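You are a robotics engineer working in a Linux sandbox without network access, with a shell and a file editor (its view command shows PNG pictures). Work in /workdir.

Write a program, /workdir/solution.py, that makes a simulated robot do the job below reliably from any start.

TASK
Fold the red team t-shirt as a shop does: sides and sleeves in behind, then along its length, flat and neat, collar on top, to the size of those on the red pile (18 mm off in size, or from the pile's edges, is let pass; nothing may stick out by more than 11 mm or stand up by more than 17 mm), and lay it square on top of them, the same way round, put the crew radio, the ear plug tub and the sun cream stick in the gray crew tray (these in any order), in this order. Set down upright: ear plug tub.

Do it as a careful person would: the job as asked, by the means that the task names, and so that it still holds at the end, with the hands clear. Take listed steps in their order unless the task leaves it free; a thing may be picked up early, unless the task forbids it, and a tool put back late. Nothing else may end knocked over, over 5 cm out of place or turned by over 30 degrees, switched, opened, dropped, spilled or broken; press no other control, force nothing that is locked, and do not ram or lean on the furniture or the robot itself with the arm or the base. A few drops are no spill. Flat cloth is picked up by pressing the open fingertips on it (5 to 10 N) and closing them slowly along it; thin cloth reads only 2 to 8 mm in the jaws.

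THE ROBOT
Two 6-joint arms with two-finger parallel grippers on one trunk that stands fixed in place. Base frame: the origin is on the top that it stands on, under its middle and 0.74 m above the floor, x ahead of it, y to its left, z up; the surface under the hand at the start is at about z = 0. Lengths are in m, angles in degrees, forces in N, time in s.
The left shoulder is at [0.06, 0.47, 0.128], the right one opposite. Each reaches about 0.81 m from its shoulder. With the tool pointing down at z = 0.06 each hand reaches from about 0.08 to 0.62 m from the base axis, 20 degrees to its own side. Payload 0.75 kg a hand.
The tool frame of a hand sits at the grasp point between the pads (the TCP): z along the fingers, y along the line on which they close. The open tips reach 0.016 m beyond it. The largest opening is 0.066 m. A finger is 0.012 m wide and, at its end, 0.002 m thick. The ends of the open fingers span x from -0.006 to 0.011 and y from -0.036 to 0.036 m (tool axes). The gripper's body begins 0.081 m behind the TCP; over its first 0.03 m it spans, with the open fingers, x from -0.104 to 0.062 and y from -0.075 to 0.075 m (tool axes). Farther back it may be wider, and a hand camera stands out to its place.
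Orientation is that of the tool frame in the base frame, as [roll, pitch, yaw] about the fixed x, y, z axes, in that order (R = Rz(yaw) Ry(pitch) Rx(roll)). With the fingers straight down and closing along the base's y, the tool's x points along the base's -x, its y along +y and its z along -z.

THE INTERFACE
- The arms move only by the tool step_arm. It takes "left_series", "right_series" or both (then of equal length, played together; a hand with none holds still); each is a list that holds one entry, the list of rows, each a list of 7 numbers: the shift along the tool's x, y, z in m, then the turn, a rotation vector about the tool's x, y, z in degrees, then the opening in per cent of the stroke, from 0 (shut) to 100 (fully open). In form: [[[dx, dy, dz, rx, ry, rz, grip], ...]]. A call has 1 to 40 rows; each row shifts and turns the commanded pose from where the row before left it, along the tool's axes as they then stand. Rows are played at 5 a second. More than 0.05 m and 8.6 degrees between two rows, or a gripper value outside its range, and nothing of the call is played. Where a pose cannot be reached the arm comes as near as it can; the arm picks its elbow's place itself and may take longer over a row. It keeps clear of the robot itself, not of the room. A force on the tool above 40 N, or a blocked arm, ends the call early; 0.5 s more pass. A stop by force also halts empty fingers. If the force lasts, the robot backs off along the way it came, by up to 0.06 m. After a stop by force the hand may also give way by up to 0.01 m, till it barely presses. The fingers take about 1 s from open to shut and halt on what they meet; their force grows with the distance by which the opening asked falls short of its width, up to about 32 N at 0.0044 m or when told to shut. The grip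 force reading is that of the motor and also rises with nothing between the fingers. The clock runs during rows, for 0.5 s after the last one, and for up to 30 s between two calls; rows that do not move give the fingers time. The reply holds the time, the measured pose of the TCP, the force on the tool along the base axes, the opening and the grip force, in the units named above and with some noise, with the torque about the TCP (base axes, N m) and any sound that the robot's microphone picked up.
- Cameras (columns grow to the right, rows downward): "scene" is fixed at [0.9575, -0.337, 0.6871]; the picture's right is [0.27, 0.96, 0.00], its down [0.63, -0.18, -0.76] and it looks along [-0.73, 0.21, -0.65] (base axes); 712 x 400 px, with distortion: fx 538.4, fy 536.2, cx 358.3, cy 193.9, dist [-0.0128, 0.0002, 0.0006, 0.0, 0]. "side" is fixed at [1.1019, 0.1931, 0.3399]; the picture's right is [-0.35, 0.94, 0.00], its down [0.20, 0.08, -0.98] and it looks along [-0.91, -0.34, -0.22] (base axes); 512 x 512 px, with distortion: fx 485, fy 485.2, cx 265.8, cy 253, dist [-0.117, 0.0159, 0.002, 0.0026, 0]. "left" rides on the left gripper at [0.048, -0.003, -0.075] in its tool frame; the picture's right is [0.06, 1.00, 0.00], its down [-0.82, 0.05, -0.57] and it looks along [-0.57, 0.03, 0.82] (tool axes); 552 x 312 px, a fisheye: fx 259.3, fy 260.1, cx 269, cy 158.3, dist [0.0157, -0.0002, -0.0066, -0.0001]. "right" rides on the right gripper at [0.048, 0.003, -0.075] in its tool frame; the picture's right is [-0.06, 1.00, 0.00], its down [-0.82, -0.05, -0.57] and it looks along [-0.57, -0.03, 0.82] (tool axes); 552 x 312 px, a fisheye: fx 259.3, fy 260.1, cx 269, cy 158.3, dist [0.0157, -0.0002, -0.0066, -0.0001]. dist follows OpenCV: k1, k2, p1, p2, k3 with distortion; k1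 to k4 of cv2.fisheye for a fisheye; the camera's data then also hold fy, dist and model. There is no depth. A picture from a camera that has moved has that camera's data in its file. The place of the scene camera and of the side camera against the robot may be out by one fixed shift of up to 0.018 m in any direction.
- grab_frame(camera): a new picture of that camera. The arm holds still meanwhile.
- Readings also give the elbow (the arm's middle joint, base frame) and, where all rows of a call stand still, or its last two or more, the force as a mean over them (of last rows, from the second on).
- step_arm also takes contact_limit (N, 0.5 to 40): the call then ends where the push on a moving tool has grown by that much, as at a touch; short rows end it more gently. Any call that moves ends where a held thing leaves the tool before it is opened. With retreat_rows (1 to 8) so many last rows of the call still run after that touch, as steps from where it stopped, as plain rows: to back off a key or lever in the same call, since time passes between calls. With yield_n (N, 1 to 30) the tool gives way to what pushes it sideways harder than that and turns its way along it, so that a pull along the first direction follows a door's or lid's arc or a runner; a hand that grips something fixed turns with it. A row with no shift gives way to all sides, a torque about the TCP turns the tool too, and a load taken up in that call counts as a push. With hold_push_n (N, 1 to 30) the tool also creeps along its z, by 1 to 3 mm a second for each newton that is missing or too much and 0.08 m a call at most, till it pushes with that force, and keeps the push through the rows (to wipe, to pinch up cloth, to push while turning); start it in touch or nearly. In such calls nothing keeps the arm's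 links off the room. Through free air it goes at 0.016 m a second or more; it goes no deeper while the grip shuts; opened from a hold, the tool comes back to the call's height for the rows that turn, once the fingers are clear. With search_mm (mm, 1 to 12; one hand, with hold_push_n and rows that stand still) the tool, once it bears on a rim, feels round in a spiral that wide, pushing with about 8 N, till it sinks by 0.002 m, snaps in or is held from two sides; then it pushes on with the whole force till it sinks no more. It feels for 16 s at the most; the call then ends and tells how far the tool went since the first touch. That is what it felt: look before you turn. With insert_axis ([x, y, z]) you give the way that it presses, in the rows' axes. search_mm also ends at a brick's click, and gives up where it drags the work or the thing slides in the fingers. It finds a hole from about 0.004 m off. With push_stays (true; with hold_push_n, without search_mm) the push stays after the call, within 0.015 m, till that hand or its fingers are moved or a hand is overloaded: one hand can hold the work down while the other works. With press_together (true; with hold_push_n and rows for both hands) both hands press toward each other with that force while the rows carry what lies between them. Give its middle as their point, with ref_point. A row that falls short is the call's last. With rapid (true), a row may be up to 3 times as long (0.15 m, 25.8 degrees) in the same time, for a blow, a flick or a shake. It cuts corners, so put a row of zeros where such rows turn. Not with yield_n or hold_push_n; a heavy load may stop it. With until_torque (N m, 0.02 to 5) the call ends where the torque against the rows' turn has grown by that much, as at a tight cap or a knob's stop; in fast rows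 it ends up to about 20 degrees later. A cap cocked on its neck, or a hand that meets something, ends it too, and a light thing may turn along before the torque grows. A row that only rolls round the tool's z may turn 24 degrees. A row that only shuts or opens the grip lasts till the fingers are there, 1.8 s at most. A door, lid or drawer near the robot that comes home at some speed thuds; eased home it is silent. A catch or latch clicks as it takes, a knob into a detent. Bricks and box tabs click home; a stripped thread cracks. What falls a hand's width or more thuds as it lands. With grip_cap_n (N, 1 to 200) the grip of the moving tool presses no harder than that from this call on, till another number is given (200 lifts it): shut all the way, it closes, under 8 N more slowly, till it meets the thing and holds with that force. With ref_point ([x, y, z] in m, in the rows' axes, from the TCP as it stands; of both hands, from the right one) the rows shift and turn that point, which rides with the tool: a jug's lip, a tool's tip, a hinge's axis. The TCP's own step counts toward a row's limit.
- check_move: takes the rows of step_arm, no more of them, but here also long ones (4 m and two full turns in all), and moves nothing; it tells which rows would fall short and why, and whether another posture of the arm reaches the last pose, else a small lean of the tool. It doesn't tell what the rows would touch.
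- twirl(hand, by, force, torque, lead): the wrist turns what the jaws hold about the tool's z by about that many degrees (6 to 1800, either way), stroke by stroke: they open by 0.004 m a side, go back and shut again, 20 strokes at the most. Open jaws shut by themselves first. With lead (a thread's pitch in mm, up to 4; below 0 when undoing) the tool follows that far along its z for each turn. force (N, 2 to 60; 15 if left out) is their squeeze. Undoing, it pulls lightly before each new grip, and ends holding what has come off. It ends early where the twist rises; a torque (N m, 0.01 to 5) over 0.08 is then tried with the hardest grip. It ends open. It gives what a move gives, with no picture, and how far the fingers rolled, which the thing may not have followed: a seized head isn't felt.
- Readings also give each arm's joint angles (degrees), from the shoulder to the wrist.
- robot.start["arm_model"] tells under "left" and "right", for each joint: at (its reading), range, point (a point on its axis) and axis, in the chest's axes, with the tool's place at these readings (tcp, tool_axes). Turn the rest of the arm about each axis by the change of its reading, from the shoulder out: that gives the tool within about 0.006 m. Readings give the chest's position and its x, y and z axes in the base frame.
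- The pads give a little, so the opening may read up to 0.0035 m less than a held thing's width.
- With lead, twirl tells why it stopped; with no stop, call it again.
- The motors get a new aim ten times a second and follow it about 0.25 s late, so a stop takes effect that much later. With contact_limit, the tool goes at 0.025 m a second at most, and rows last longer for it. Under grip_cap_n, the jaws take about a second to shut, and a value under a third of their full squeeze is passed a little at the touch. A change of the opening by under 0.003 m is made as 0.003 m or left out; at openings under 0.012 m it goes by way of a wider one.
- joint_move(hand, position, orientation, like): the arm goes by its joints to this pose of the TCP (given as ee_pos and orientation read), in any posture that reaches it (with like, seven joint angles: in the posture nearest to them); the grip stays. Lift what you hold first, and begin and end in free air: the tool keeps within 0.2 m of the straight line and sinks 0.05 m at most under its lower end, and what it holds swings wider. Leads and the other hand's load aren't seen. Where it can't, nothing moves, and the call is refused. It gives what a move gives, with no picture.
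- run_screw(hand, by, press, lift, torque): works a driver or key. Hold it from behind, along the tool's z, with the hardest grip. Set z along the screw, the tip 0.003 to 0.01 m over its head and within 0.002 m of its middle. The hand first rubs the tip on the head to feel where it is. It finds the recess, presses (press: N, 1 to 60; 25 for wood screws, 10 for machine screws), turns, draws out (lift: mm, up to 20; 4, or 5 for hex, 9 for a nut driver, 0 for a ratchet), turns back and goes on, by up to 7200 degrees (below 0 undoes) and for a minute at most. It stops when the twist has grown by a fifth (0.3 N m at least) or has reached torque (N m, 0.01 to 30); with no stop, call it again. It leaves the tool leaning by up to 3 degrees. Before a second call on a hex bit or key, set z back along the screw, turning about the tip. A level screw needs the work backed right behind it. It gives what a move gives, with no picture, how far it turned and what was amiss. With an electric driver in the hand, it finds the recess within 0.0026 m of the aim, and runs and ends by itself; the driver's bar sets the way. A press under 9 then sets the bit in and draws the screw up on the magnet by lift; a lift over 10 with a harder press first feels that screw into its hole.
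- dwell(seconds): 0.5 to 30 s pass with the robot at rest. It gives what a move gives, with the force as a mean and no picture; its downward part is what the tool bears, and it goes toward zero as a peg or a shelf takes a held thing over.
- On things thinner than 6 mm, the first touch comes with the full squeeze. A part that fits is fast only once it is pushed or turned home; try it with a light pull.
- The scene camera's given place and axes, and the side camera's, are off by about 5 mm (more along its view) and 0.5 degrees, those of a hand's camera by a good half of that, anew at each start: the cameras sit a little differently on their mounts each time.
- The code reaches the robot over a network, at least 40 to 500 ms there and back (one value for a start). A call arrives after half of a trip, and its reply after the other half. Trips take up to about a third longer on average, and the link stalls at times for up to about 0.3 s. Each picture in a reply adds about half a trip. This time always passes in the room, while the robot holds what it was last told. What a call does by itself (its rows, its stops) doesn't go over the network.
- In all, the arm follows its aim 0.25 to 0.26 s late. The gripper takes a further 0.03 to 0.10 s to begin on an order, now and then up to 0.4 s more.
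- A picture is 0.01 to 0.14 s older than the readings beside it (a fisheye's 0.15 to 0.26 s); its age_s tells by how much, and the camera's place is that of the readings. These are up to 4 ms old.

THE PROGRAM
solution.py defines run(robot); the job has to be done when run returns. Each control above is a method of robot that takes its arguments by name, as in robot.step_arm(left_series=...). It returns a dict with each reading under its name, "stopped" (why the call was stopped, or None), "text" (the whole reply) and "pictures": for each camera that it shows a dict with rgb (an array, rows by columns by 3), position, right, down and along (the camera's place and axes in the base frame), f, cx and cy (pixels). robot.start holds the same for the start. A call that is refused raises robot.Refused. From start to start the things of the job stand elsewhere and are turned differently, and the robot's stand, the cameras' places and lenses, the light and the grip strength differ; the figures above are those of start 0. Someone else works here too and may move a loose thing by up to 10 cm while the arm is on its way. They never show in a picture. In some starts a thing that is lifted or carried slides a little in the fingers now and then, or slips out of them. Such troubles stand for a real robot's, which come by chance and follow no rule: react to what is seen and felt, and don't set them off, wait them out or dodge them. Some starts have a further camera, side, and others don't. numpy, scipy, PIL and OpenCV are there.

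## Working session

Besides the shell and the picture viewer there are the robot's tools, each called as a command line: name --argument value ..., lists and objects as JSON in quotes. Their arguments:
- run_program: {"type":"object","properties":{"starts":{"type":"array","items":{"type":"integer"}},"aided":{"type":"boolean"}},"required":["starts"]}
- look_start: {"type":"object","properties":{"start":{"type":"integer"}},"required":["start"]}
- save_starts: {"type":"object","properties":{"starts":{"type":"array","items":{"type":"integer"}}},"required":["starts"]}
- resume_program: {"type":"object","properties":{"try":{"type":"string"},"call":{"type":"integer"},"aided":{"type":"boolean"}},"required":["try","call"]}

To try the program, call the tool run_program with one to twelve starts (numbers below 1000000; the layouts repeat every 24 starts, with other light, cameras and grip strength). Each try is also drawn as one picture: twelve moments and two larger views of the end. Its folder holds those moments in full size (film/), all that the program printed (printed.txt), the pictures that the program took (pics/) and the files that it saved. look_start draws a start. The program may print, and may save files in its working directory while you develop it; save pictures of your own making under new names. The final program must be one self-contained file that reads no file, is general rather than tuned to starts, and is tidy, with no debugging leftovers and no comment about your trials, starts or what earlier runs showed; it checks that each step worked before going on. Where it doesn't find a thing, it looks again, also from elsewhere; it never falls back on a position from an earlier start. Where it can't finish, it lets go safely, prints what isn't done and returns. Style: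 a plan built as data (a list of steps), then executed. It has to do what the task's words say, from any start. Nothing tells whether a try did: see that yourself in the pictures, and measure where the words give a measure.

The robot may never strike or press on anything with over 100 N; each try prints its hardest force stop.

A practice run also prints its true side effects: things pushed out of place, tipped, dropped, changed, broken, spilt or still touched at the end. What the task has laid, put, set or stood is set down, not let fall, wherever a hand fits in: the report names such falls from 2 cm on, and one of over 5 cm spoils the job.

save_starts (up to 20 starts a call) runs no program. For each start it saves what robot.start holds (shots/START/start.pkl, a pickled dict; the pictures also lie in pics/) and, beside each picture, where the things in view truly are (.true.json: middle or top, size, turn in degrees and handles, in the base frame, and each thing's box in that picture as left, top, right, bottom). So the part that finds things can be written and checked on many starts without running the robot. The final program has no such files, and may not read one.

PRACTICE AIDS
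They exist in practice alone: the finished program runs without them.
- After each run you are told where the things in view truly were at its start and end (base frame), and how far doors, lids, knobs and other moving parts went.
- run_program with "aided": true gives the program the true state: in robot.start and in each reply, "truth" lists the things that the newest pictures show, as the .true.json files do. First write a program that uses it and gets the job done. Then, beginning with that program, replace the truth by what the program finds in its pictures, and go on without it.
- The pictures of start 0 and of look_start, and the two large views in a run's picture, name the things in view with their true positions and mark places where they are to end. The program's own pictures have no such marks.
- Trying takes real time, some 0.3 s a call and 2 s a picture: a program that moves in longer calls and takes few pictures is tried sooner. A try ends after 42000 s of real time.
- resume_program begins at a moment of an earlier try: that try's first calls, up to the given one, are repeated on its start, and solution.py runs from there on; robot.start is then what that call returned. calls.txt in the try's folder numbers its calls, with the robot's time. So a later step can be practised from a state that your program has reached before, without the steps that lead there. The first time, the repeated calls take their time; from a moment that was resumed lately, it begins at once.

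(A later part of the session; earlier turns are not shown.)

View /workdir/view/scenes0.png

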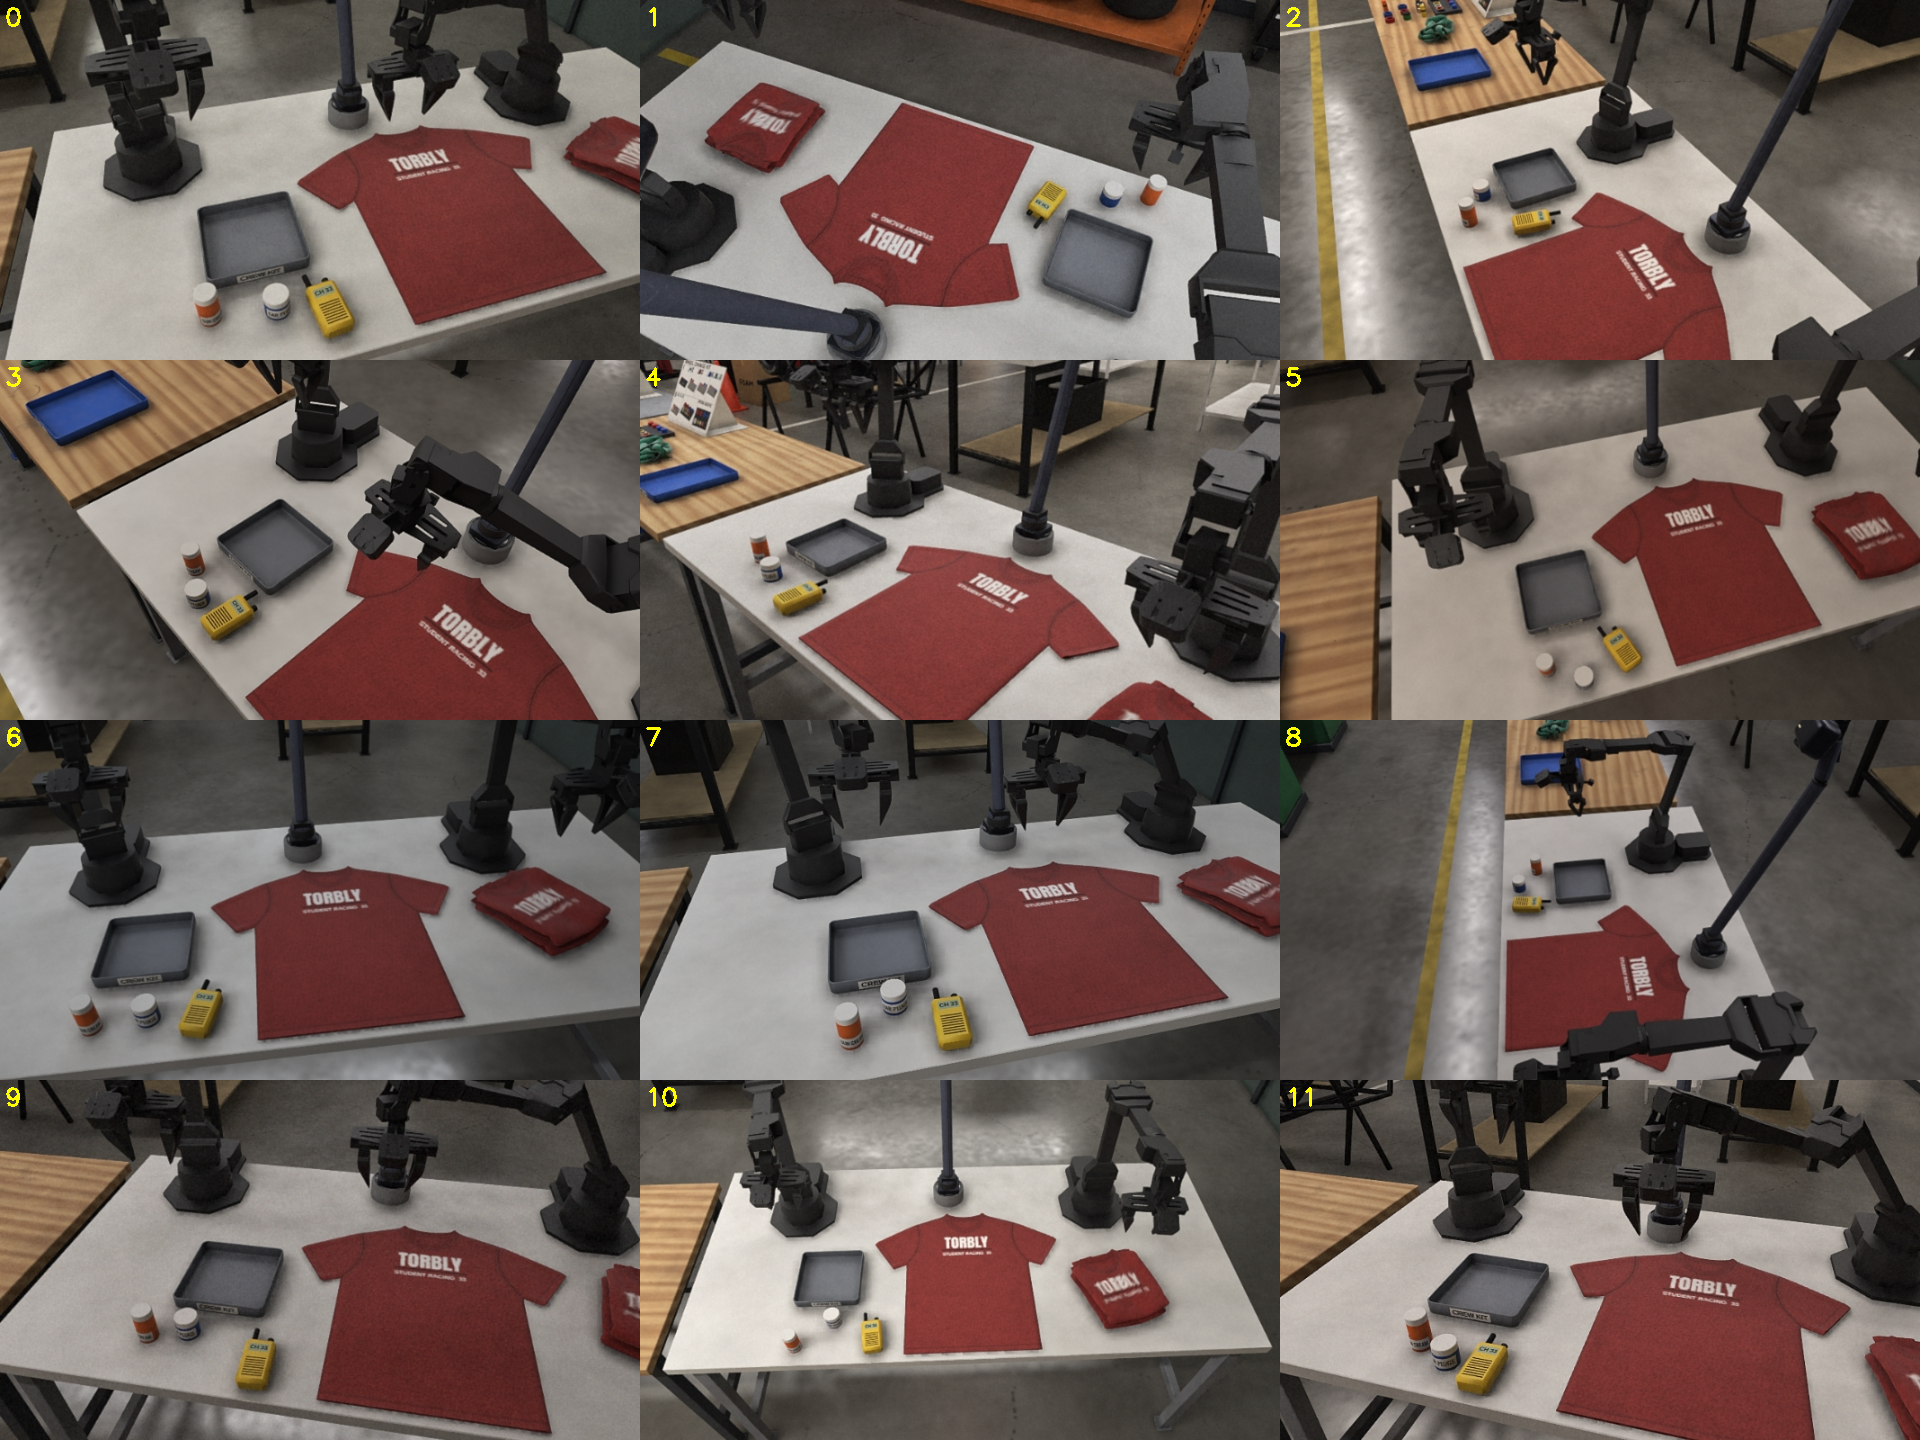

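View /workdir/view/scenes1.png

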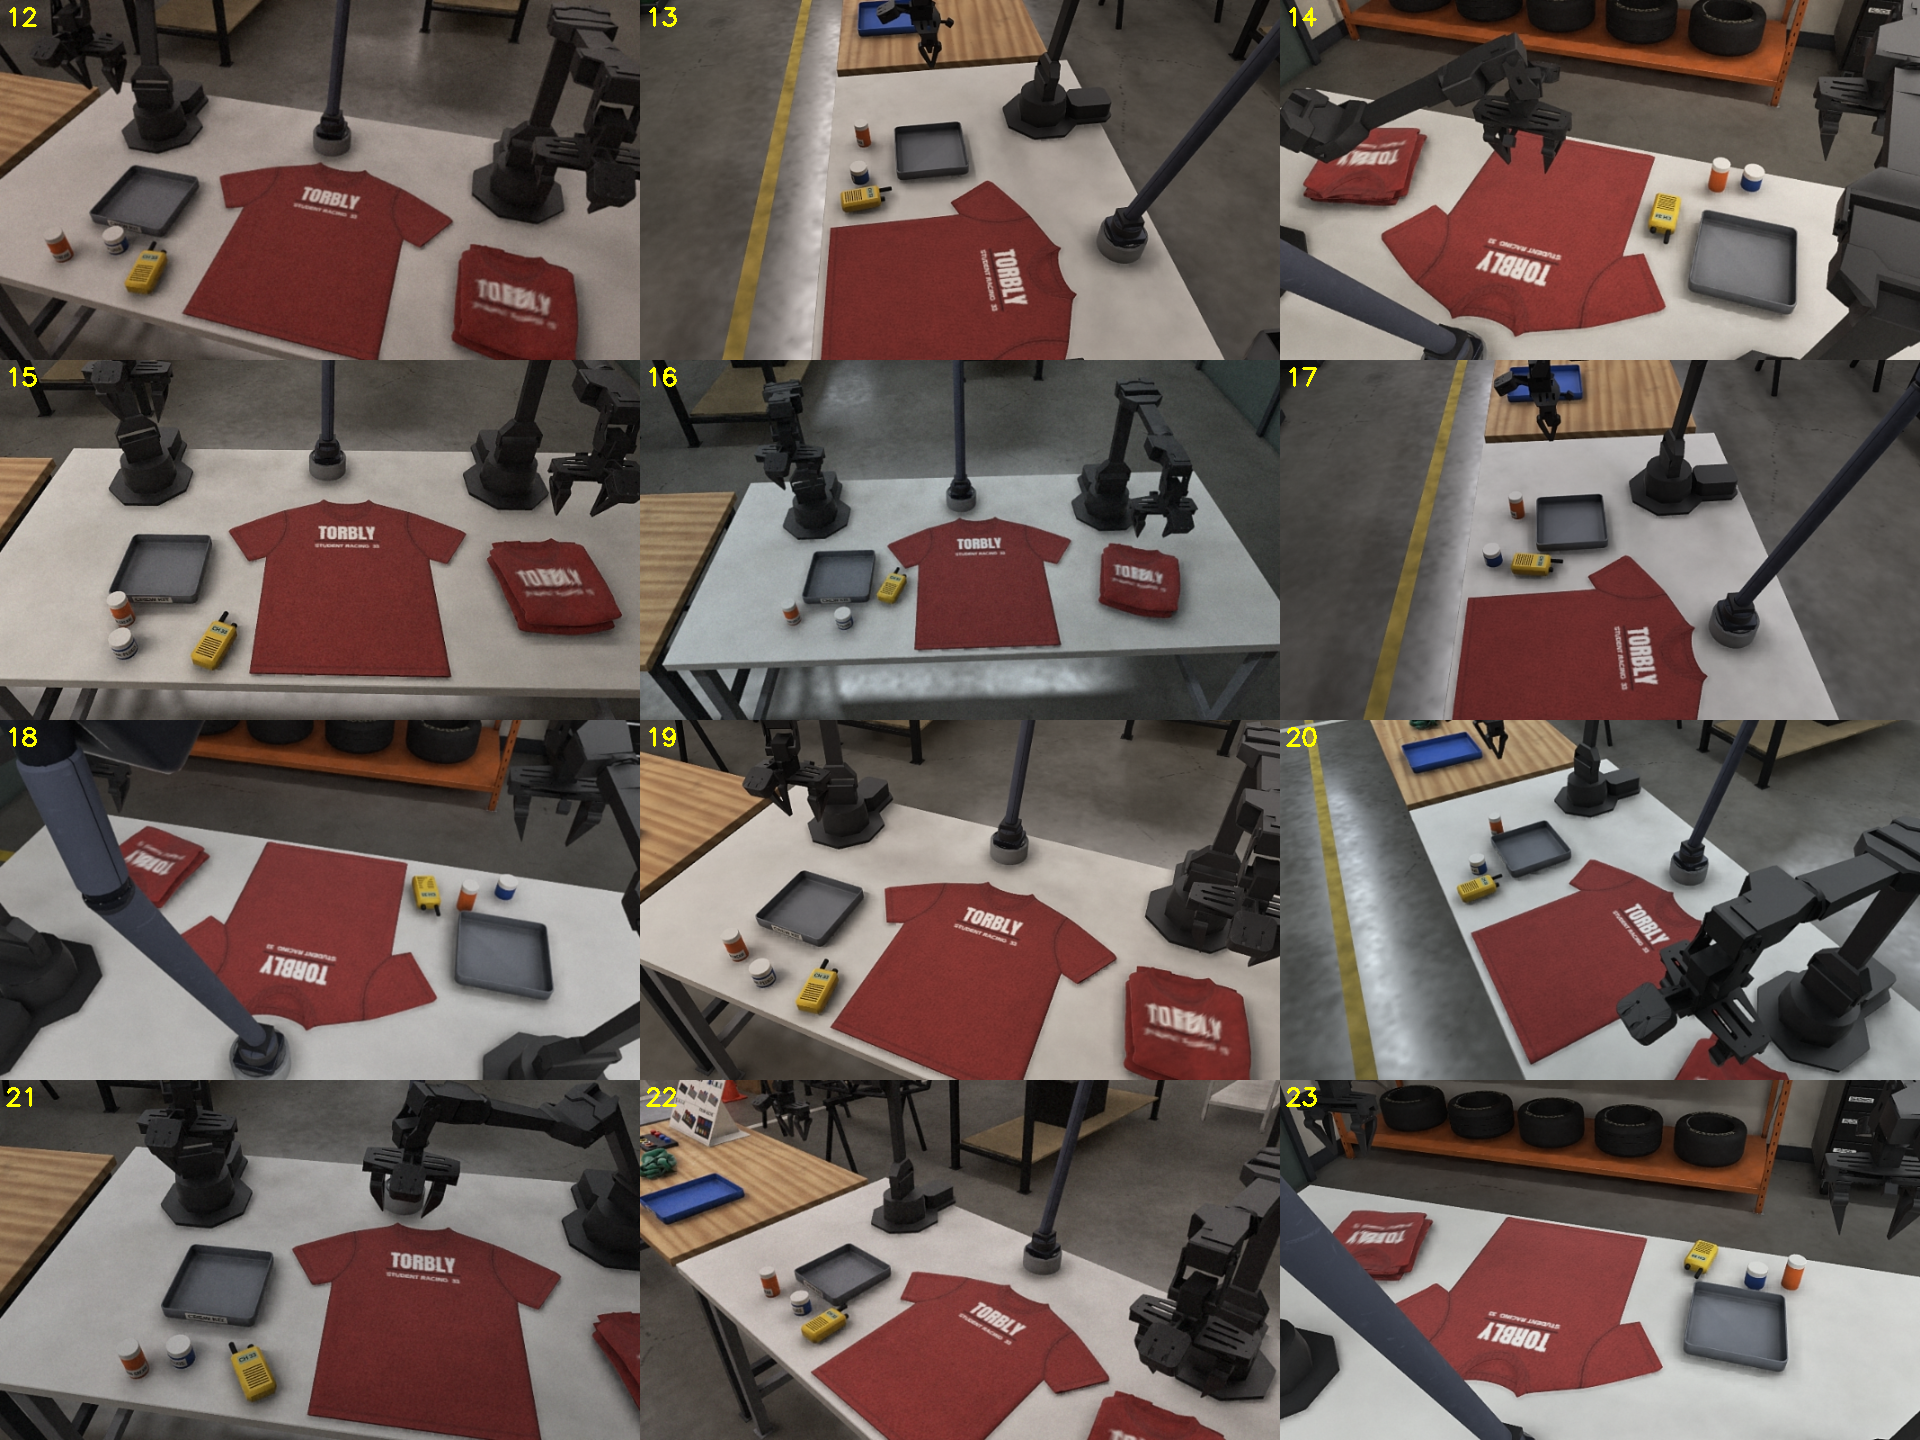

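```bash
cd /workdir; python3 -c "
import pickle, numpy as np, cv2, json, glob
for s in range(24):
    d=pickle.load(open(f'shots/{s}/start.pkl','rb'))
    print(s, list(d['pictures']), d['pictures']['scene']['position'], d['left_ee_pos'], d['right_ee_pos'])
    seen={}
    for f in glob.glob(f'shots/{s}/pics/*.true.json'):
        for th in json.load(open(f))['things']:
            seen[(th['name'],'centre' in th)]=th
    o=[]
    for (n,c),th in sorted(seen.items()):
        if 'shirt' in n and 'own_corners' in th: o.append(f\"shirt {th['centre'][:2]}\")
        elif 'shirt' in n or 'pile' in n: o.append(str(th))
        elif c: o.append(f\"{n.split()[-1]} {th['centre'][:2]} {th['yaw']}\")
    print('    ',' | '.join(o))
"
```

```text
0 ['scene', 'right', 'left', 'side'] [ 0.9575 -0.337   0.6871] [0.2878, 0.0134, 0.2045] [0.3469, -0.395, 0.3074]
     radio [0.506, -0.208] 96.0 | tub [0.49, -0.286] 103.0 | tray [0.335, -0.3] 90.0 | shirt [0.321, 0.1] | stick [0.475, -0.392] 111.0
1 ['scene', 'right', 'left', 'side'] [-0.1946 -0.2801  0.8757] [0.3971, 0.4705, 0.2865] [0.3677, -0.3864, 0.2922]
     radio [0.417, -0.208] 77.0 | tub [0.501, -0.335] 73.0 | {'name': 'folded team t-shirt', 'centre': [0.362, 0.486, 0.01], 'size': [0.215, 0.244, 0.021], 'yaw': 89.0, 'tilt': 0, 'foot_top_z': [-0.002, 0.022], 'box': [204, 14, 345, 100]} | tray [0.335, -0.35] 90.0 | shirt [0.321, 0.05] | stick [0.539, -0.415] 76.0
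2 ['scene', 'right', 'left', 'side'] [0.6228 0.6019 0.8384] [0.3954, 0.4695, 0.2036] [0.3006, -0.3985, 0.3175]
     radio [0.384, -0.236] 80.0 | tub [0.477, -0.397] 66.0 | {'name': 'folded team t-shirt', 'centre': [0.409, 0.398, 0.01], 'size': [0.215, 0.244, 0.021], 'yaw': 87.0, 'tilt': 0, 'foot_top_z': [-0.002, 0.022]} | tray [0.335, -0.4] 90.0 | shirt [0.321, 0.0] | stick [0.53, -0.316] 85.0
3 ['scene', 'right', 'left', 'side'] [0.7249 0.2389 0.8234] [0.2885, -0.0148, 0.2058] [0.2608, -0.328, 0.336]
     radio [0.499, -0.222] 85.0 | tub [0.527, -0.3] 117.0 | tray [0.335, -0.3] 90.0 | shirt [0.321, 0.1] | stick [0.49, -0.369] 118.0
4 ['scene', 'right', 'left', 'side'] [0.9198 0.5757 0.612 ] [0.3953, 0.4707, 0.2028] [0.2882, -0.3039, 0.3148]
     radio [0.504, -0.226] 84.0 | tub [0.504, -0.359] 110.0 | {'name': 'folded team t-shirt', 'centre': [0.399, 0.486, 0.01], 'size': [0.215, 0.244, 0.021], 'yaw': 75.0, 'tilt': 0, 'foot_top_z': [-0.002, 0.022], 'box': [179, 67, 184, 101]} | tray [0.335, -0.35] 90.0 | shirt [0.321, 0.05] | stick [0.48, -0.448] 98.0
5 ['scene', 'right', 'left', 'side'] [ 0.7716 -0.35    0.9297] [0.3967, 0.4693, 0.2864] [0.3218, -0.4986, 0.2923]
     radio [0.503, -0.244] 109.0 | tub [0.556, -0.337] 82.0 | {'name': 'folded team t-shirt', 'centre': [0.386, 0.469, 0.01], 'size': [0.215, 0.244, 0.021], 'yaw': 92.0, 'tilt': 0, 'foot_top_z': [-0.002, 0.022], 'box': [186, 40, 205, 104]} | tray [0.335, -0.35] 90.0 | shirt [0.321, 0.05] | stick [0.512, -0.41] 86.0
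6 ['scene', 'right', 'left', 'side'] [ 1.0921 -0.082   0.704 ] [0.3967, 0.4709, 0.2617] [0.2655, -0.3952, 0.2673]
     radio [0.505, -0.224] 74.0 | tub [0.508, -0.324] 78.0 | {'name': 'folded team t-shirt', 'centre': [0.325, 0.491, 0.01], 'size': [0.215, 0.244, 0.021], 'yaw': 115.0, 'tilt': 0, 'foot_top_z': [-0.002, 0.022], 'box': [203, -2, 391, 93]} | tray [0.335, -0.35] 90.0 | shirt [0.321, 0.05] | stick [0.516, -0.421] 109.0
7 ['scene', 'right', 'left', 'side'] [ 1.0725 -0.3403  0.6144] [0.2885, -0.0025, 0.2045] [0.2769, -0.3523, 0.236]
     radio [0.572, -0.248] 88.0 | tub [0.521, -0.332] 91.0 | tray [0.385, -0.35] 90.0 | shirt [0.371, 0.05] | stick [0.578, -0.406] 102.0
8 ['scene', 'right', 'left', 'side'] [0.4221 0.8387 1.1308] [0.3959, 0.4705, 0.2389] [0.3321, -0.4489, 0.2453]
     radio [0.502, -0.259] 82.0 | tub [0.541, -0.353] 69.0 | {'name': 'folded team t-shirt', 'centre': [0.36, 0.47, 0.01], 'size': [0.215, 0.244, 0.021], 'yaw': 67.0, 'tilt': 0, 'foot_top_z': [-0.002, 0.022], 'box': [170, 11, 185, 72]} | tray [0.335, -0.35] 90.0 | shirt [0.321, 0.05] | stick [0.482, -0.428] 88.0
9 ['scene', 'right', 'left', 'side'] [ 1.0586 -0.0065  0.6848] [0.2881, -0.0023, 0.2043] [0.3919, -0.4103, 0.2877]
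     radio [0.572, -0.193] 92.0 | tub [0.528, -0.337] 80.0 | tray [0.385, -0.3] 90.0 | shirt [0.371, 0.1] | stick [0.548, -0.406] 70.0
10 ['scene', 'right', 'left', 'side'] [ 1.1598 -0.006   1.1646] [0.3963, 0.4708, 0.2624] [0.2849, -0.4226, 0.2686]
     radio [0.517, -0.218] 97.0 | tub [0.475, -0.324] 108.0 | {'name': 'folded team t-shirt', 'centre': [0.399, 0.465, 0.01], 'size': [0.215, 0.244, 0.021], 'yaw': 105.0, 'tilt': 0, 'foot_top_z': [-0.002, 0.022]} | tray [0.335, -0.35] 90.0 | shirt [0.321, 0.05] | stick [0.548, -0.419] 105.0
11 ['scene', 'right', 'left', 'side'] [1.0437 0.0931 0.5801] [0.3511, 0.0284, 0.2044] [0.2796, -0.3109, 0.3078]
     radio [0.523, -0.219] 91.0 | tub [0.53, -0.288] 92.0 | tray [0.335, -0.3] 90.0 | shirt [0.321, 0.1] | stick [0.504, -0.351] 94.0
12 ['scene', 'right', 'left', 'side'] [1.0097 0.2394 0.7807] [0.3963, 0.471, 0.2729] [0.2921, -0.4146, 0.2775]
     radio [0.506, -0.24] 97.0 | tub [0.471, -0.339] 81.0 | {'name': 'folded team t-shirt', 'centre': [0.404, 0.453, 0.01], 'size': [0.215, 0.244, 0.021], 'yaw': 85.0, 'tilt': 0, 'foot_top_z': [-0.002, 0.022]} | tray [0.335, -0.35] 90.0 | shirt [0.321, 0.05] | stick [0.522, -0.433] 108.0
13 ['scene', 'right', 'left', 'side'] [0.4162 0.5936 0.8744] [0.3953, 0.4696, 0.2252] [0.368, -0.4598, 0.2311]
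     radio [0.547, -0.202] 97.0 | tub [0.565, -0.281] 67.0 | {'name': 'folded team t-shirt', 'centre': [0.479, 0.426, 0.01], 'size': [0.215, 0.244, 0.021], 'yaw': 84.0, 'tilt': 0, 'foot_top_z': [-0.002, 0.022]} | tray [0.385, -0.35] 90.0 | shirt [0.371, 0.05] | stick [0.557, -0.417] 105.0
14 ['scene', 'right', 'left', 'side'] [-0.2545 -0.3195  0.7408] [0.2884, -0.0104, 0.2047] [0.3364, -0.4969, 0.2937]
     radio [0.389, -0.239] 91.0 | tub [0.55, -0.398] 118.0 | tray [0.335, -0.4] 90.0 | shirt [0.321, 0.0] | stick [0.525, -0.329] 122.0
15 ['scene', 'right', 'left', 'side'] [1.0843 0.0066 0.7913] [0.3956, 0.471, 0.2031] [0.2635, -0.3589, 0.319]
     radio [0.566, -0.198] 71.0 | tub [0.586, -0.372] 115.0 | {'name': 'folded team t-shirt', 'centre': [0.414, 0.466, 0.01], 'size': [0.215, 0.244, 0.021], 'yaw': 92.0, 'tilt': 0, 'foot_top_z': [-0.002, 0.022]} | tray [0.385, -0.35] 90.0 | shirt [0.371, 0.05] | stick [0.516, -0.395] 90.0
16 ['scene', 'right', 'left', 'side'] [ 1.2731 -0.0277  1.0307] [0.3952, 0.4705, 0.203] [0.3193, -0.3996, 0.3271]
     radio [0.372, -0.196] 69.0 | tub [0.492, -0.316] 80.0 | {'name': 'folded team t-shirt', 'centre': [0.381, 0.481, 0.01], 'size': [0.215, 0.244, 0.021], 'yaw': 70.0, 'tilt': 0, 'foot_top_z': [-0.002, 0.022], 'box': [169, 34, 181, 94]} | tray [0.335, -0.35] 90.0 | shirt [0.321, 0.05] | stick [0.476, -0.453] 111.0
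17 ['scene', 'right', 'left', 'side'] [0.3403 0.583  0.9045] [0.3962, 0.4696, 0.246] [0.3754, -0.4346, 0.2519]
     radio [0.422, -0.208] 80.0 | tub [0.53, -0.242] 66.0 | {'name': 'folded team t-shirt', 'centre': [0.352, 0.493, 0.01], 'size': [0.215, 0.244, 0.021], 'yaw': 106.0, 'tilt': 0, 'foot_top_z': [-0.002, 0.022], 'box': [196, 16, 241, 107]} | tray [0.335, -0.35] 90.0 | shirt [0.321, 0.05] | stick [0.476, -0.404] 100.0
18 ['scene', 'right', 'left', 'side'] [-0.3455 -0.2035  0.8   ] [0.3953, 0.4691, 0.2036] [0.3253, -0.3908, 0.3253]
     radio [0.463, -0.238] 105.0 | tub [0.528, -0.411] 65.0 | {'name': 'folded team t-shirt', 'centre': [0.407, 0.423, 0.01], 'size': [0.215, 0.244, 0.021], 'yaw': 74.0, 'tilt': 0, 'foot_top_z': [-0.002, 0.022]} | tray [0.335, -0.4] 90.0 | shirt [0.321, 0.0] | stick [0.464, -0.324] 81.0
19 ['scene', 'right', 'left', 'side'] [0.9972 0.3017 0.8126] [0.3958, 0.4695, 0.245] [0.3427, -0.344, 0.2513]
     radio [0.562, -0.198] 100.0 | tub [0.589, -0.319] 123.0 | {'name': 'folded team t-shirt', 'centre': [0.38, 0.466, 0.01], 'size': [0.215, 0.244, 0.021], 'yaw': 94.0, 'tilt': 0, 'foot_top_z': [-0.002, 0.022], 'box': [179, 70, 200, 114]} | tray [0.385, -0.35] 90.0 | shirt [0.371, 0.05] | stick [0.559, -0.413] 108.0
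20 ['scene', 'right', 'left', 'side'] [0.6412 0.6266 0.7602] [0.3963, 0.4695, 0.2621] [0.3564, -0.4281, 0.2681]
     radio [0.508, -0.21] 91.0 | tub [0.491, -0.293] 87.0 | {'name': 'folded team t-shirt', 'centre': [0.332, 0.529, 0.01], 'size': [0.215, 0.244, 0.021], 'yaw': 111.0, 'tilt': 0, 'foot_top_z': [-0.002, 0.022], 'box': [206, -36, 284, 89]} | tray [0.335, -0.3] 90.0 | shirt [0.321, 0.1] | stick [0.391, -0.425] 86.0
21 ['scene', 'right', 'left', 'side'] [ 0.967  -0.0621  0.7397] [0.2884, -0.0065, 0.2045] [0.2963, -0.3635, 0.2592]
     radio [0.514, -0.242] 125.0 | tub [0.507, -0.368] 59.0 | tray [0.335, -0.35] 90.0 | shirt [0.321, 0.05] | stick [0.541, -0.437] 115.0
22 ['scene', 'right', 'left', 'side'] [0.9371 0.578  0.7473] [0.3959, 0.4694, 0.2293] [0.1861, -0.807, 0.2295]
     radio [0.521, -0.218] 91.0 | tub [0.531, -0.315] 84.0 | {'name': 'folded team t-shirt', 'centre': [0.383, 0.462, 0.01], 'size': [0.215, 0.244, 0.021], 'yaw': 100.0, 'tilt': 0, 'foot_top_z': [-0.002, 0.022]} | shirt [0.371, 0.05] | stick [0.542, -0.429] 81.0
23 ['scene', 'right', 'left', 'side'] [-0.3166 -0.2292  0.6868] [0.3964, 0.4709, 0.2817] [0.3523, -0.441, 0.2871]
     radio [0.563, -0.211] 76.0 | tub [0.532, -0.333] 113.0 | {'name': 'folded team t-shirt', 'centre': [0.43, 0.51, 0.01], 'size': [0.215, 0.244, 0.021], 'yaw': 102.0, 'tilt': 0, 'foot_top_z': [-0.002, 0.022], 'box': [228, 84, 254, 152]} | tray [0.385, -0.3] 90.0 | shirt [0.371, 0.1] | stick [0.547, -0.407] 64.0
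```

look_start --start 19

```text
time_s: 0.0
left_ee_pos: [0.3958, 0.4695, 0.245]
left_orientation: [179.9, -0.8, -180.0]
left_ft_force: [-0.1, -0.1, -0.2]
left_wrist_torque: [0.0, -0.02, 0.01]
left_width: 0.066
left_grip_force: 0.1
left_joint angles: [0.1, -3.9, 0.0, 91.3, -0.1, 93.4, 0.1]
left_elbow: [0.0989, 0.47, 0.431]
right_ee_pos: [0.3427, -0.344, 0.2513]
right_orientation: [-179.7, -0.8, -180.0]
right_ft_force: [0.7, 0.7, -0.4]
right_wrist_torque: [-0.03, -0.03, 0.0]
right_width: 0.066
right_grip_force: 0.0
right_joint angles: [24.0, -8.8, 0.0, 95.5, 0.0, 94.2, 23.9]
right_elbow: [0.0721, -0.465, 0.4341]
chest position: [-0.0, -0.0001, 0.1279]
chest axes: [[1.0, 0.0, 0.0], [0.0, 1.0, 0.0], [0.0, 0.0, 1.0]]
pictures: runs/003_start19/pics/000_scene.png, runs/003_start19/pics/000_right.png, runs/003_start19/pics/000_left.png, runs/003_start19/pics/000_side.png
```

View /workdir/runs/003_start19/pics/000_scene.png

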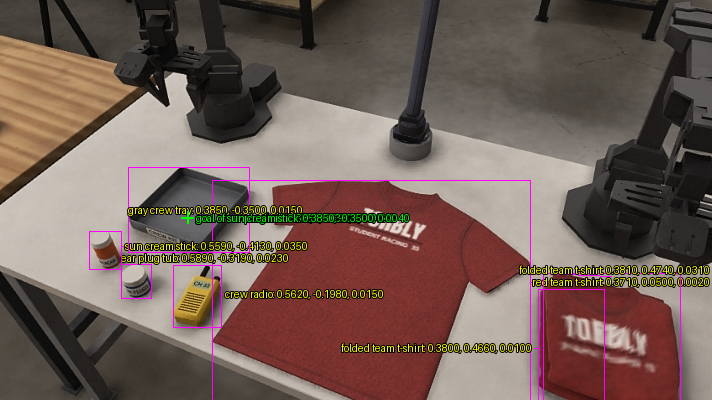

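View /workdir/runs/003_start19/pics/000_left.png

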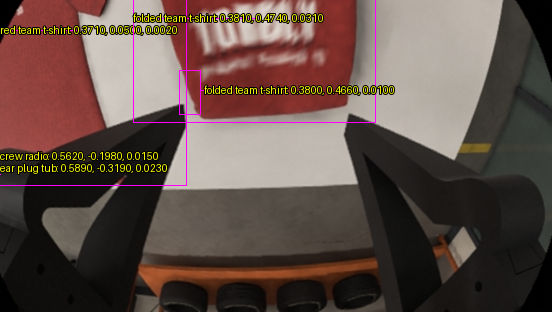

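View /workdir/runs/003_start19/pics/000_side.png

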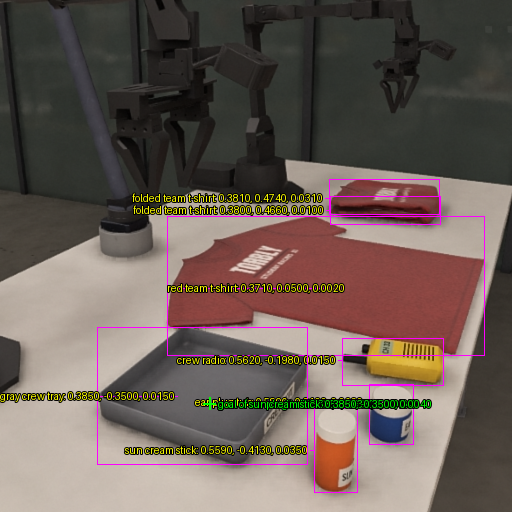

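```bash
cd /workdir; cat shots/19/pics/000_scene.true.json; echo; cat shots/10/pics/000_scene.true.json; echo;  cat shots/19/pics/000_left.true.json
```

```text
{"time_s": 0.0, "things": [{"name": "red team t-shirt", "centre": [0.371, 0.05, 0.002], "corners": [[0.631, 0.232, 0.003], [0.244, 0.324, 0.003], [0.244, -0.224, 0.003], [0.631, -0.132, 0.002]], "top_z": 0.007, "own_corners": [[0.631, -0.132, 0.002], [0.631, 0.232, 0.003], [0.244, 0.324, 0.003], [0.244, -0.224, 0.003]], "lies_open": 1.0, "neck": [0.147, 0.05, 0.002], "box": [212, 180, 530, 402]}, {"name": "crew radio", "centre": [0.562, -0.198, 0.015], "size": [0.052, 0.12, 0.03], "yaw": 100.0, "tilt": 0, "foot_top_z": [0.0, 0.03], "box": [173, 265, 221, 327]}, {"name": "gray crew tray", "top": [0.385, -0.35, 0.004], "size": [0.174, 0.174], "yaw": 90.0}, {"name": "ear plug tub", "centre": [0.589, -0.319, 0.023], "size": [0.042, 0.042, 0.045], "yaw": 123.0, "tilt": 0, "foot_top_z": [0.0, 0.045], "box": [121, 264, 151, 298]}, {"name": "sun cream stick", "centre": [0.559, -0.413, 0.035], "size": [0.036, 0.036, 0.07], "yaw": 108.0, "tilt": 0, "foot_top_z": [0.0, 0.07], "box": [89, 231, 121, 269]}, {"name": "folded team t-shirt", "centre": [0.381, 0.474, 0.031], "size": [0.215, 0.244, 0.021], "yaw": 97.0, "tilt": 0, "foot_top_z": [0.021, 0.041], "box": [543, 273, 680, 402]}, {"name": "folded team t-shirt", "centre": [0.38, 0.466, 0.01], "size": [0.215, 0.244, 0.021], "yaw": 94.0, "tilt": 0, "foot_top_z": [-0.002, 0.022], "box": [538, 289, 604, 402]}, {"name": "gray crew tray", "centre": [0.385, -0.35, 0.015], "size": [0.18, 0.18, 0.03], "yaw": 90.0, "tilt": 0, "foot_top_z": [0.0, 0.03], "box": [128, 167, 249, 252]}]}
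{"time_s": 0.0, "things": [{"name": "red team t-shirt", "centre": [0.321, 0.05, 0.002], "corners": [[0.581, 0.232, 0.003], [0.194, 0.324, 0.003], [0.194, -0.224, 0.003], [0.581, -0.132, 0.002]], "top_z": 0.007, "own_corners": [[0.581, -0.132, 0.002], [0.581, 0.232, 0.003], [0.194, 0.324, 0.003], [0.194, -0.224, 0.003]], "lies_open": 1.0, "neck": [0.097, 0.05, 0.002], "box": [262, 148, 463, 305]}, {"name": "crew radio", "centre": [0.517, -0.218, 0.015], "size": [0.052, 0.12, 0.03], "yaw": 97.0, "tilt": 0, "foot_top_z": [0.0, 0.03], "box": [246, 259, 271, 305]}, {"name": "gray crew tray", "top": [0.335, -0.35, 0.004], "size": [0.174, 0.174], "yaw": 90.0}, {"name": "ear plug tub", "centre": [0.475, -0.324, 0.023], "size": [0.042, 0.042, 0.045], "yaw": 108.0, "tilt": 0, "foot_top_z": [0.0, 0.045], "box": [204, 253, 225, 276]}, {"name": "sun cream stick", "centre": [0.548, -0.419, 0.035], "size": [0.036, 0.036, 0.07], "yaw": 105.0, "tilt": 0, "foot_top_z": [0.0, 0.07], "box": [157, 276, 181, 304]}, {"name": "folded team t-shirt", "centre": [0.397, 0.475, 0.031], "size": [0.215, 0.244, 0.021], "yaw": 108.0, "tilt": 0, "foot_top_z": [0.021, 0.041], "box": [480, 187, 589, 270]}, {"name": "folded team t-shirt", "centre": [0.399, 0.465, 0.01], "size": [0.215, 0.244, 0.021], "yaw": 105.0, "tilt": 0, "foot_top_z": [-0.002, 0.022], "box": [479, 207, 585, 277]}, {"name": "gray crew tray", "centre": [0.335, -0.35, 0.015], "size": [0.18, 0.18, 0.03], "yaw": 90.0, "tilt": 0, "foot_top_z": [0.0, 0.03], "box": [170, 189, 249, 253]}]}
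{"time_s": 0.0, "things": [{"name": "red team t-shirt", "centre": [0.371, 0.05, 0.002], "corners": [[0.631, 0.232, 0.003], [0.244, 0.324, 0.003], [0.244, -0.224, 0.003], [0.631, -0.132, 0.002]], "top_z": 0.007, "own_corners": [[0.631, -0.132, 0.002], [0.631, 0.232, 0.003], [0.244, 0.324, 0.003], [0.244, -0.224, 0.003]], "lies_open": 1.0, "neck": [0.147, 0.05, 0.002], "box": [-27, -130, 186, 185]}, {"name": "crew radio", "centre": [0.562, -0.198, 0.015], "size": [0.052, 0.12, 0.03], "yaw": 100.0, "tilt": 0, "foot_top_z": [0.0, 0.03], "box": [-27, 145, -11, 173]}, {"name": "gray crew tray", "top": [0.385, -0.35, 0.004], "size": [0.174, 0.174], "yaw": 90.0}, {"name": "ear plug tub", "centre": [0.589, -0.319, 0.023], "size": [0.042, 0.042, 0.045], "yaw": 123.0, "tilt": 0, "foot_top_z": [0.0, 0.045], "box": [-27, 164, -23, 177]}, {"name": "sun cream stick", "centre": [0.559, -0.413, 0.035], "size": [0.036, 0.036, 0.07], "yaw": 108.0, "tilt": 0, "foot_top_z": [0.0, 0.07]}, {"name": "folded team t-shirt", "centre": [0.381, 0.474, 0.031], "size": [0.215, 0.244, 0.021], "yaw": 97.0, "tilt": 0, "foot_top_z": [0.021, 0.041], "box": [133, -81, 375, 122]}, {"name": "folded team t-shirt", "centre": [0.38, 0.466, 0.01], "size": [0.215, 0.244, 0.021], "yaw": 94.0, "tilt": 0, "foot_top_z": [-0.002, 0.022], "box": [179, 70, 200, 114]}, {"name": "gray crew tray", "centre": [0.385, -0.35, 0.015], "size": [0.18, 0.18, 0.03], "yaw": 90.0, "tilt": 0, "foot_top_z": [0.0, 0.03]}]}
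```

```bash
cd /workdir; mkdir -p dev; cat > dev/cam.py <<'EOF'
import numpy as np, cv2, json, pickle
def project(c, P):
    P=np.asarray(P,float); sh=P.shape[:-1]; P=P.reshape(-1,3)-np.asarray(c['position'])
    x=P@np.asarray(c['right']); y=P@np.asarray(c['down']); z=P@np.asarray(c['along'])
    k=c['dist']
    if c['model']=='fisheye':
        r=np.hypot(x,y)+1e-12; t=np.arctan2(r,z); t2=t*t
        td=t*(1+t2*(k[0]+t2*(k[1]+t2*(k[2]+t2*k[3]))))
        u=x/r*td; v=y/r*td; bad=t>1.35
    else:
        zz=np.maximum(z,1e-3); a=x/zz; b=y/zz; r2=a*a+b*b
        g=1+r2*(k[0]+r2*(k[1]+r2*k[4]))
        u=a*g+2*k[2]*a*b+k[3]*(r2+2*a*a); v=b*g+k[2]*(r2+2*b*b)+2*k[3]*a*b; bad=(z<1e-3)|(r2>1.5)
    o=np.stack([u*c['f']+c['cx'],v*c['fy']+c['cy']],-1); o[bad]=-1e4
    return o.reshape(sh+(2,))
def ortho(c,rgb,x0=0.0,x1=0.7,y0=-0.55,y1=0.7,z=0.003,res=0.001,grid=True):
    xs=np.arange(x0,x1,res); ys=np.arange(y0,y1,res)
    X,Y=np.meshgrid(xs,ys,indexing='ij')
    uv=project(c,np.stack([X,Y,np.full_like(X,z)],-1)).astype(np.float32)
    im=cv2.remap(rgb,uv[...,0],uv[...,1],cv2.INTER_CUBIC)
    if grid:
        im=im.copy()
        for x in np.arange(np.ceil(x0*10-1e-6)/10,x1,0.1):
            i=int(round((x-x0)/res)); im[i,::4]=(0,255,255); cv2.putText(im,f'{x:.1f}',(2,i+12),0,0.4,(0,255,255),1)
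        for y in np.arange(np.ceil(y0*10-1e-6)/10,y1,0.1):
            j=int(round((y-y0)/res)); im[::4,j]=(0,255,255); cv2.putText(im,f'{y:.1f}',(j+2,12),0,0.4,(0,255,255),1)
    return im
def load(png):
    c=json.load(open(png[:-4]+'.json')); rgb=cv2.imread(png)[:,:,::-1].copy(); return c,rgb
EOF
python3 -c "
import sys; sys.path.insert(0,'dev')
from cam import *
c,rgb=load('shots/15/pics/000_scene.png')
a=ortho(c,rgb)
c,rgb=load('shots/1/pics/000_scene.png')
b=ortho(c,rgb)
cv2.imwrite('view/o.png',np.vstack([a,b])[:,:,::-1])
"
```

```text
(no output)
```

View /workdir/view/o.png

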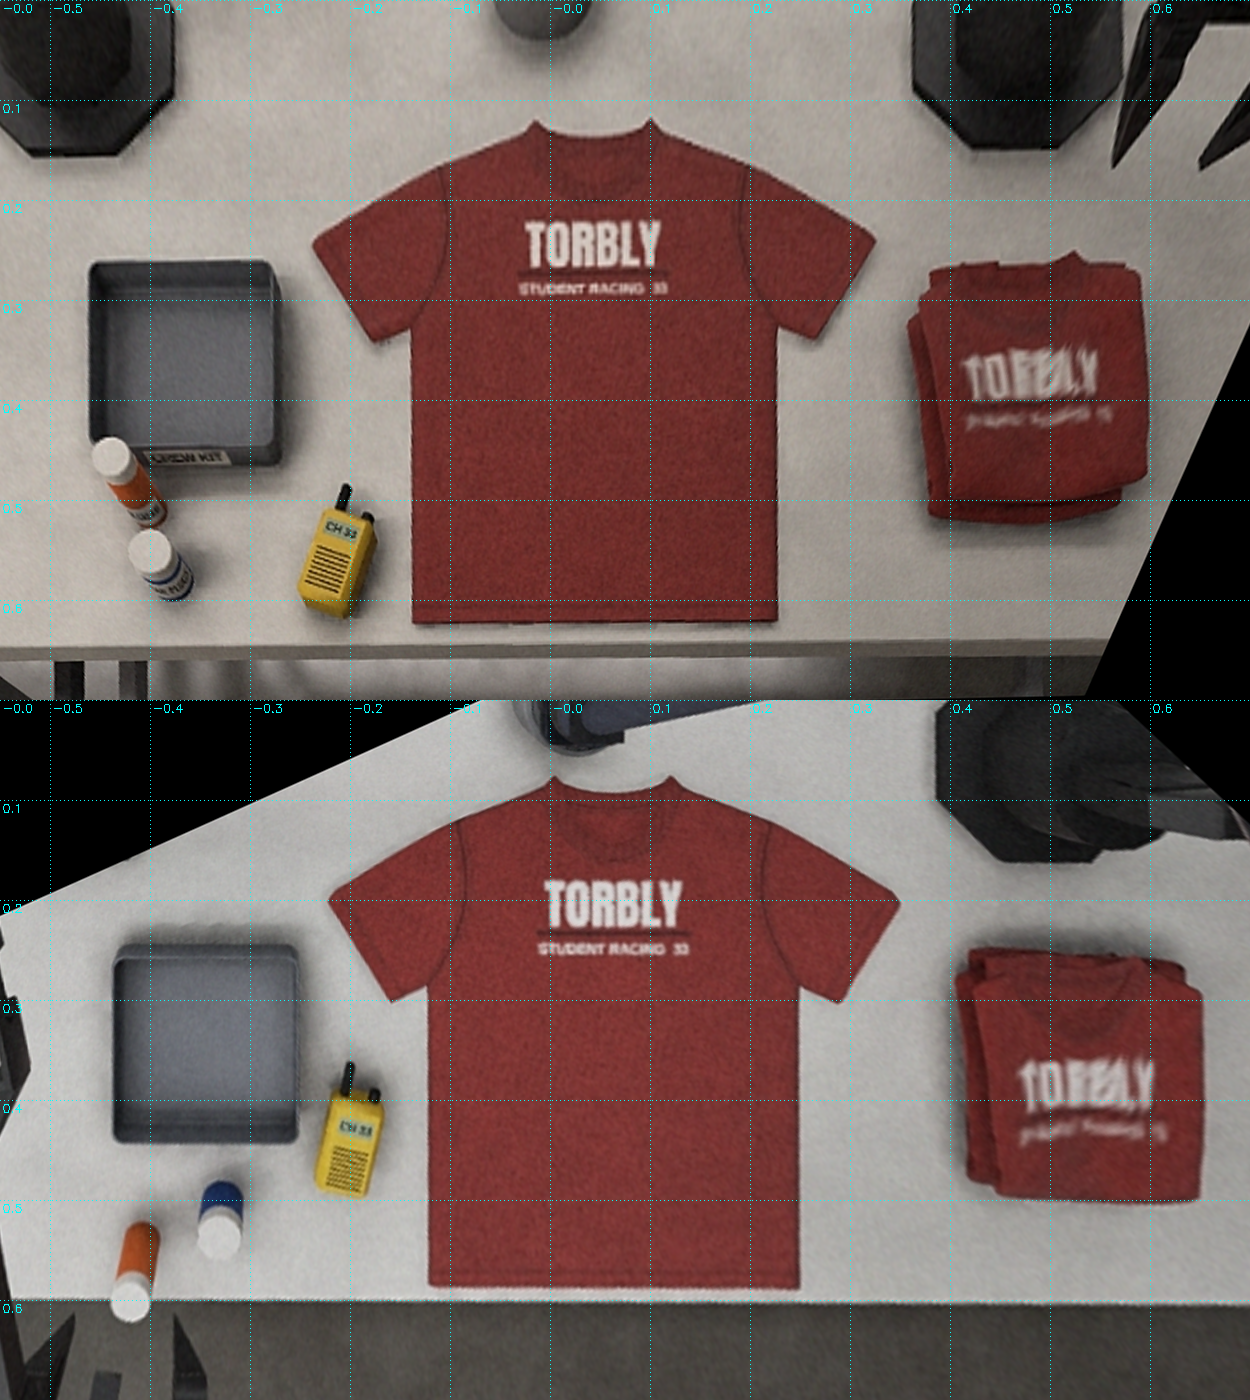

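```bash
cd /workdir; cat > dev/lib0.py <<'EOF'
import numpy as np, cv2, time, pickle
from scipy.spatial.transform import Rotation as Rot, Slerp

DOWN = np.diag([-1.0, 1.0, -1.0])
def rz(a): return Rot.from_euler('z', a, degrees=True).as_matrix()
def rv(v): return Rot.from_rotvec(np.asarray(v, float), degrees=True).as_matrix()
def tool(yaw=0.0, lean=0.0, toward=0.0):
    """fingers down, turned by yaw; then the tips lean by `lean` toward the compass direction `toward`"""
    t = np.radians(toward)
    return rv(np.array([np.sin(t), -np.cos(t), 0]) * lean) @ rz(yaw) @ DOWN

class Bot:
    def __init__(s, robot, cmd=None):
        s.r = robot; s.last = robot.start
        s.p = {}; s.R = {}; s.g = {}
        for h in ('left', 'right'):
            s.p[h], s.R[h] = s.meas(h); s.g[h] = min(100., s.last[h + '_width'] / 0.066 * 100)
        s.t0 = time.time()
    def meas(s, h):
        return np.array(s.last[h + '_ee_pos']), Rot.from_euler('xyz', s.last[h + '_orientation'], degrees=True).as_matrix()
    def rows(s, h, poses):
        p, R = s.p[h], s.R[h]; out = []
        for q, Q, g in poses:
            out.append([float(v) for v in (*(R.T @ (q - p)), *Rot.from_matrix(R.T @ Q).as_rotvec(degrees=True), g)])
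            p, R = q, Q
        return out
    def play(s, paths, **kw):
        n = max(len(v) for v in paths.values())
        paths = {h: v + [v[-1]] * (n - len(v)) for h, v in paths.items()}
        for i in range(0, n, 40):
            a = {h + '_series': [s.rows(h, v[i:i + 40])] for h, v in paths.items()}
            s.last = s.r.step_arm(**a, **kw)
            for h, v in paths.items():
                s.p[h], s.R[h], s.g[h] = v[min(i + 39, n - 1)]
            if s.last['stopped']:
                print('  stopped:', s.last['stopped'])
                for h in paths: s.p[h], s.R[h] = s.meas(h)
                break
        return s.last
    def path(s, ways, v=0.15, w=35., still=0):
        """ways: {hand: [(p,R,g)...]} equal length; None keeps"""
        cur = {h: (s.p[h], s.R[h], s.g[h]) for h in ways}; out = {h: [] for h in ways}
        for k in range(len(next(iter(ways.values())))):
            nxt = {}; n = 1
            for h in ways:
                t = list(ways[h][k]) + [None] * 3
                nxt[h] = tuple(c if x is None else (np.asarray(x, float) if i < 2 else x) for i, (c, x) in enumerate(zip(cur[h], t)))
                n = max(n, int(np.ceil(np.linalg.norm(nxt[h][0] - cur[h][0]) / (v / 5) - 1e-6)), int(np.ceil(np.degrees(Rot.from_matrix(cur[h][1].T @ nxt[h][1]).magnitude()) / (w / 5) - 1e-6)))
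            for h in ways:
                d = Rot.from_matrix(cur[h][1].T @ nxt[h][1]).as_rotvec()
                for i in range(1, n + 1):
                    f = i / n
                    out[h].append((cur[h][0] + f * (nxt[h][0] - cur[h][0]), cur[h][1] @ Rot.from_rotvec(d * f).as_matrix(), cur[h][2] + f * (nxt[h][2] - cur[h][2])))
            cur = nxt
        for h in ways: out[h] += [out[h][-1]] * still
        return out
    def go(s, ways, v=0.15, w=35., still=0, **kw):
        return s.play(s.path(ways, v, w, still), **kw)
    def say(s, tag, hands=('left', 'right')):
        for h in hands:
            p, R = s.meas(h); L = s.last
            print(f"{tag:10s} t={L['time_s']:.1f} rt={time.time()-s.t0:.0f} {h[0]} p={np.round(p,4)} err={np.round((p-s.p[h])*1e3,1)} rerr={np.round(Rot.from_matrix(R@s.R[h].T).as_rotvec(degrees=True),1)} F={L[h+'_ft_force']} w={L[h+'_width']} g={L[h+'_grip_force']}")
    def snap(s, *cams):
        out = []
        for c in cams:
            r = s.r.grab_frame(camera=c); out.append(r['pictures'][c]); s.tr = r.get('truth')
        return out
    def shirt(s):
        t = s.tr
        if isinstance(t, dict): t = t.get('things', t)
        return [x for x in t if x['name'] == 'red team t-shirt'][0]
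EOF
cat > dev/e1.py <<'EOF'
def run(robot):
    b = Bot(robot)
    print(type(robot.start.get('truth')), robot.start.get('truth'))
    b.say('start')
    for i in range(2):
        b.go({'left': [(None,)]}, still=2); b.say('zero', ['left'])
    print(b.last['text']); print(list(b.last), list(b.last.get('pictures', {})))
    P = np.array([0.45, 0.16, 0.0])
    b.go({'left': [(P + [0, 0, 0.15], tool()), (P + [0, 0, 0.05], tool())]}, still=2); b.say('above', ['left'])
    b.snap('left', 'scene')
    b.go({'left': [(P + [0, 0, 0.03],)]}, still=2); b.say('near', ['left'])
    b.go({'left': [(None,)]}, still=8, hold_push_n=7); b.say('push', ['left'])
    print(b.last['text'])
    b.snap('left', 'side')
    b.play({'left': [(b.p['left'], b.R['left'], g) for g in np.linspace(100, 0, 12)] + [(b.p['left'], b.R['left'], 0)] * 2}, hold_push_n=7); b.say('closed', ['left'])
    print(b.last['text'])
    b.snap('left', 'side', 'scene')
    b.go({'left': [(b.p['left'] + [0, 0, 0.05],)]}, still=2); b.say('lift', ['left'])
    b.snap('left', 'side', 'scene')
    b.go({'left': [(b.p['left'] + [0, -0.03, 0.10],)]}, still=2); b.say('lift', ['left'])
    b.snap('left', 'side', 'scene'); print(b.shirt())
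    b.go({'left': [(None, None, 100)]}, still=5); b.say('open', ['left'])
    b.snap('scene'); print(b.shirt())
EOF
cat dev/lib0.py dev/e1.py > solution.py
```

```text
(no output)
```

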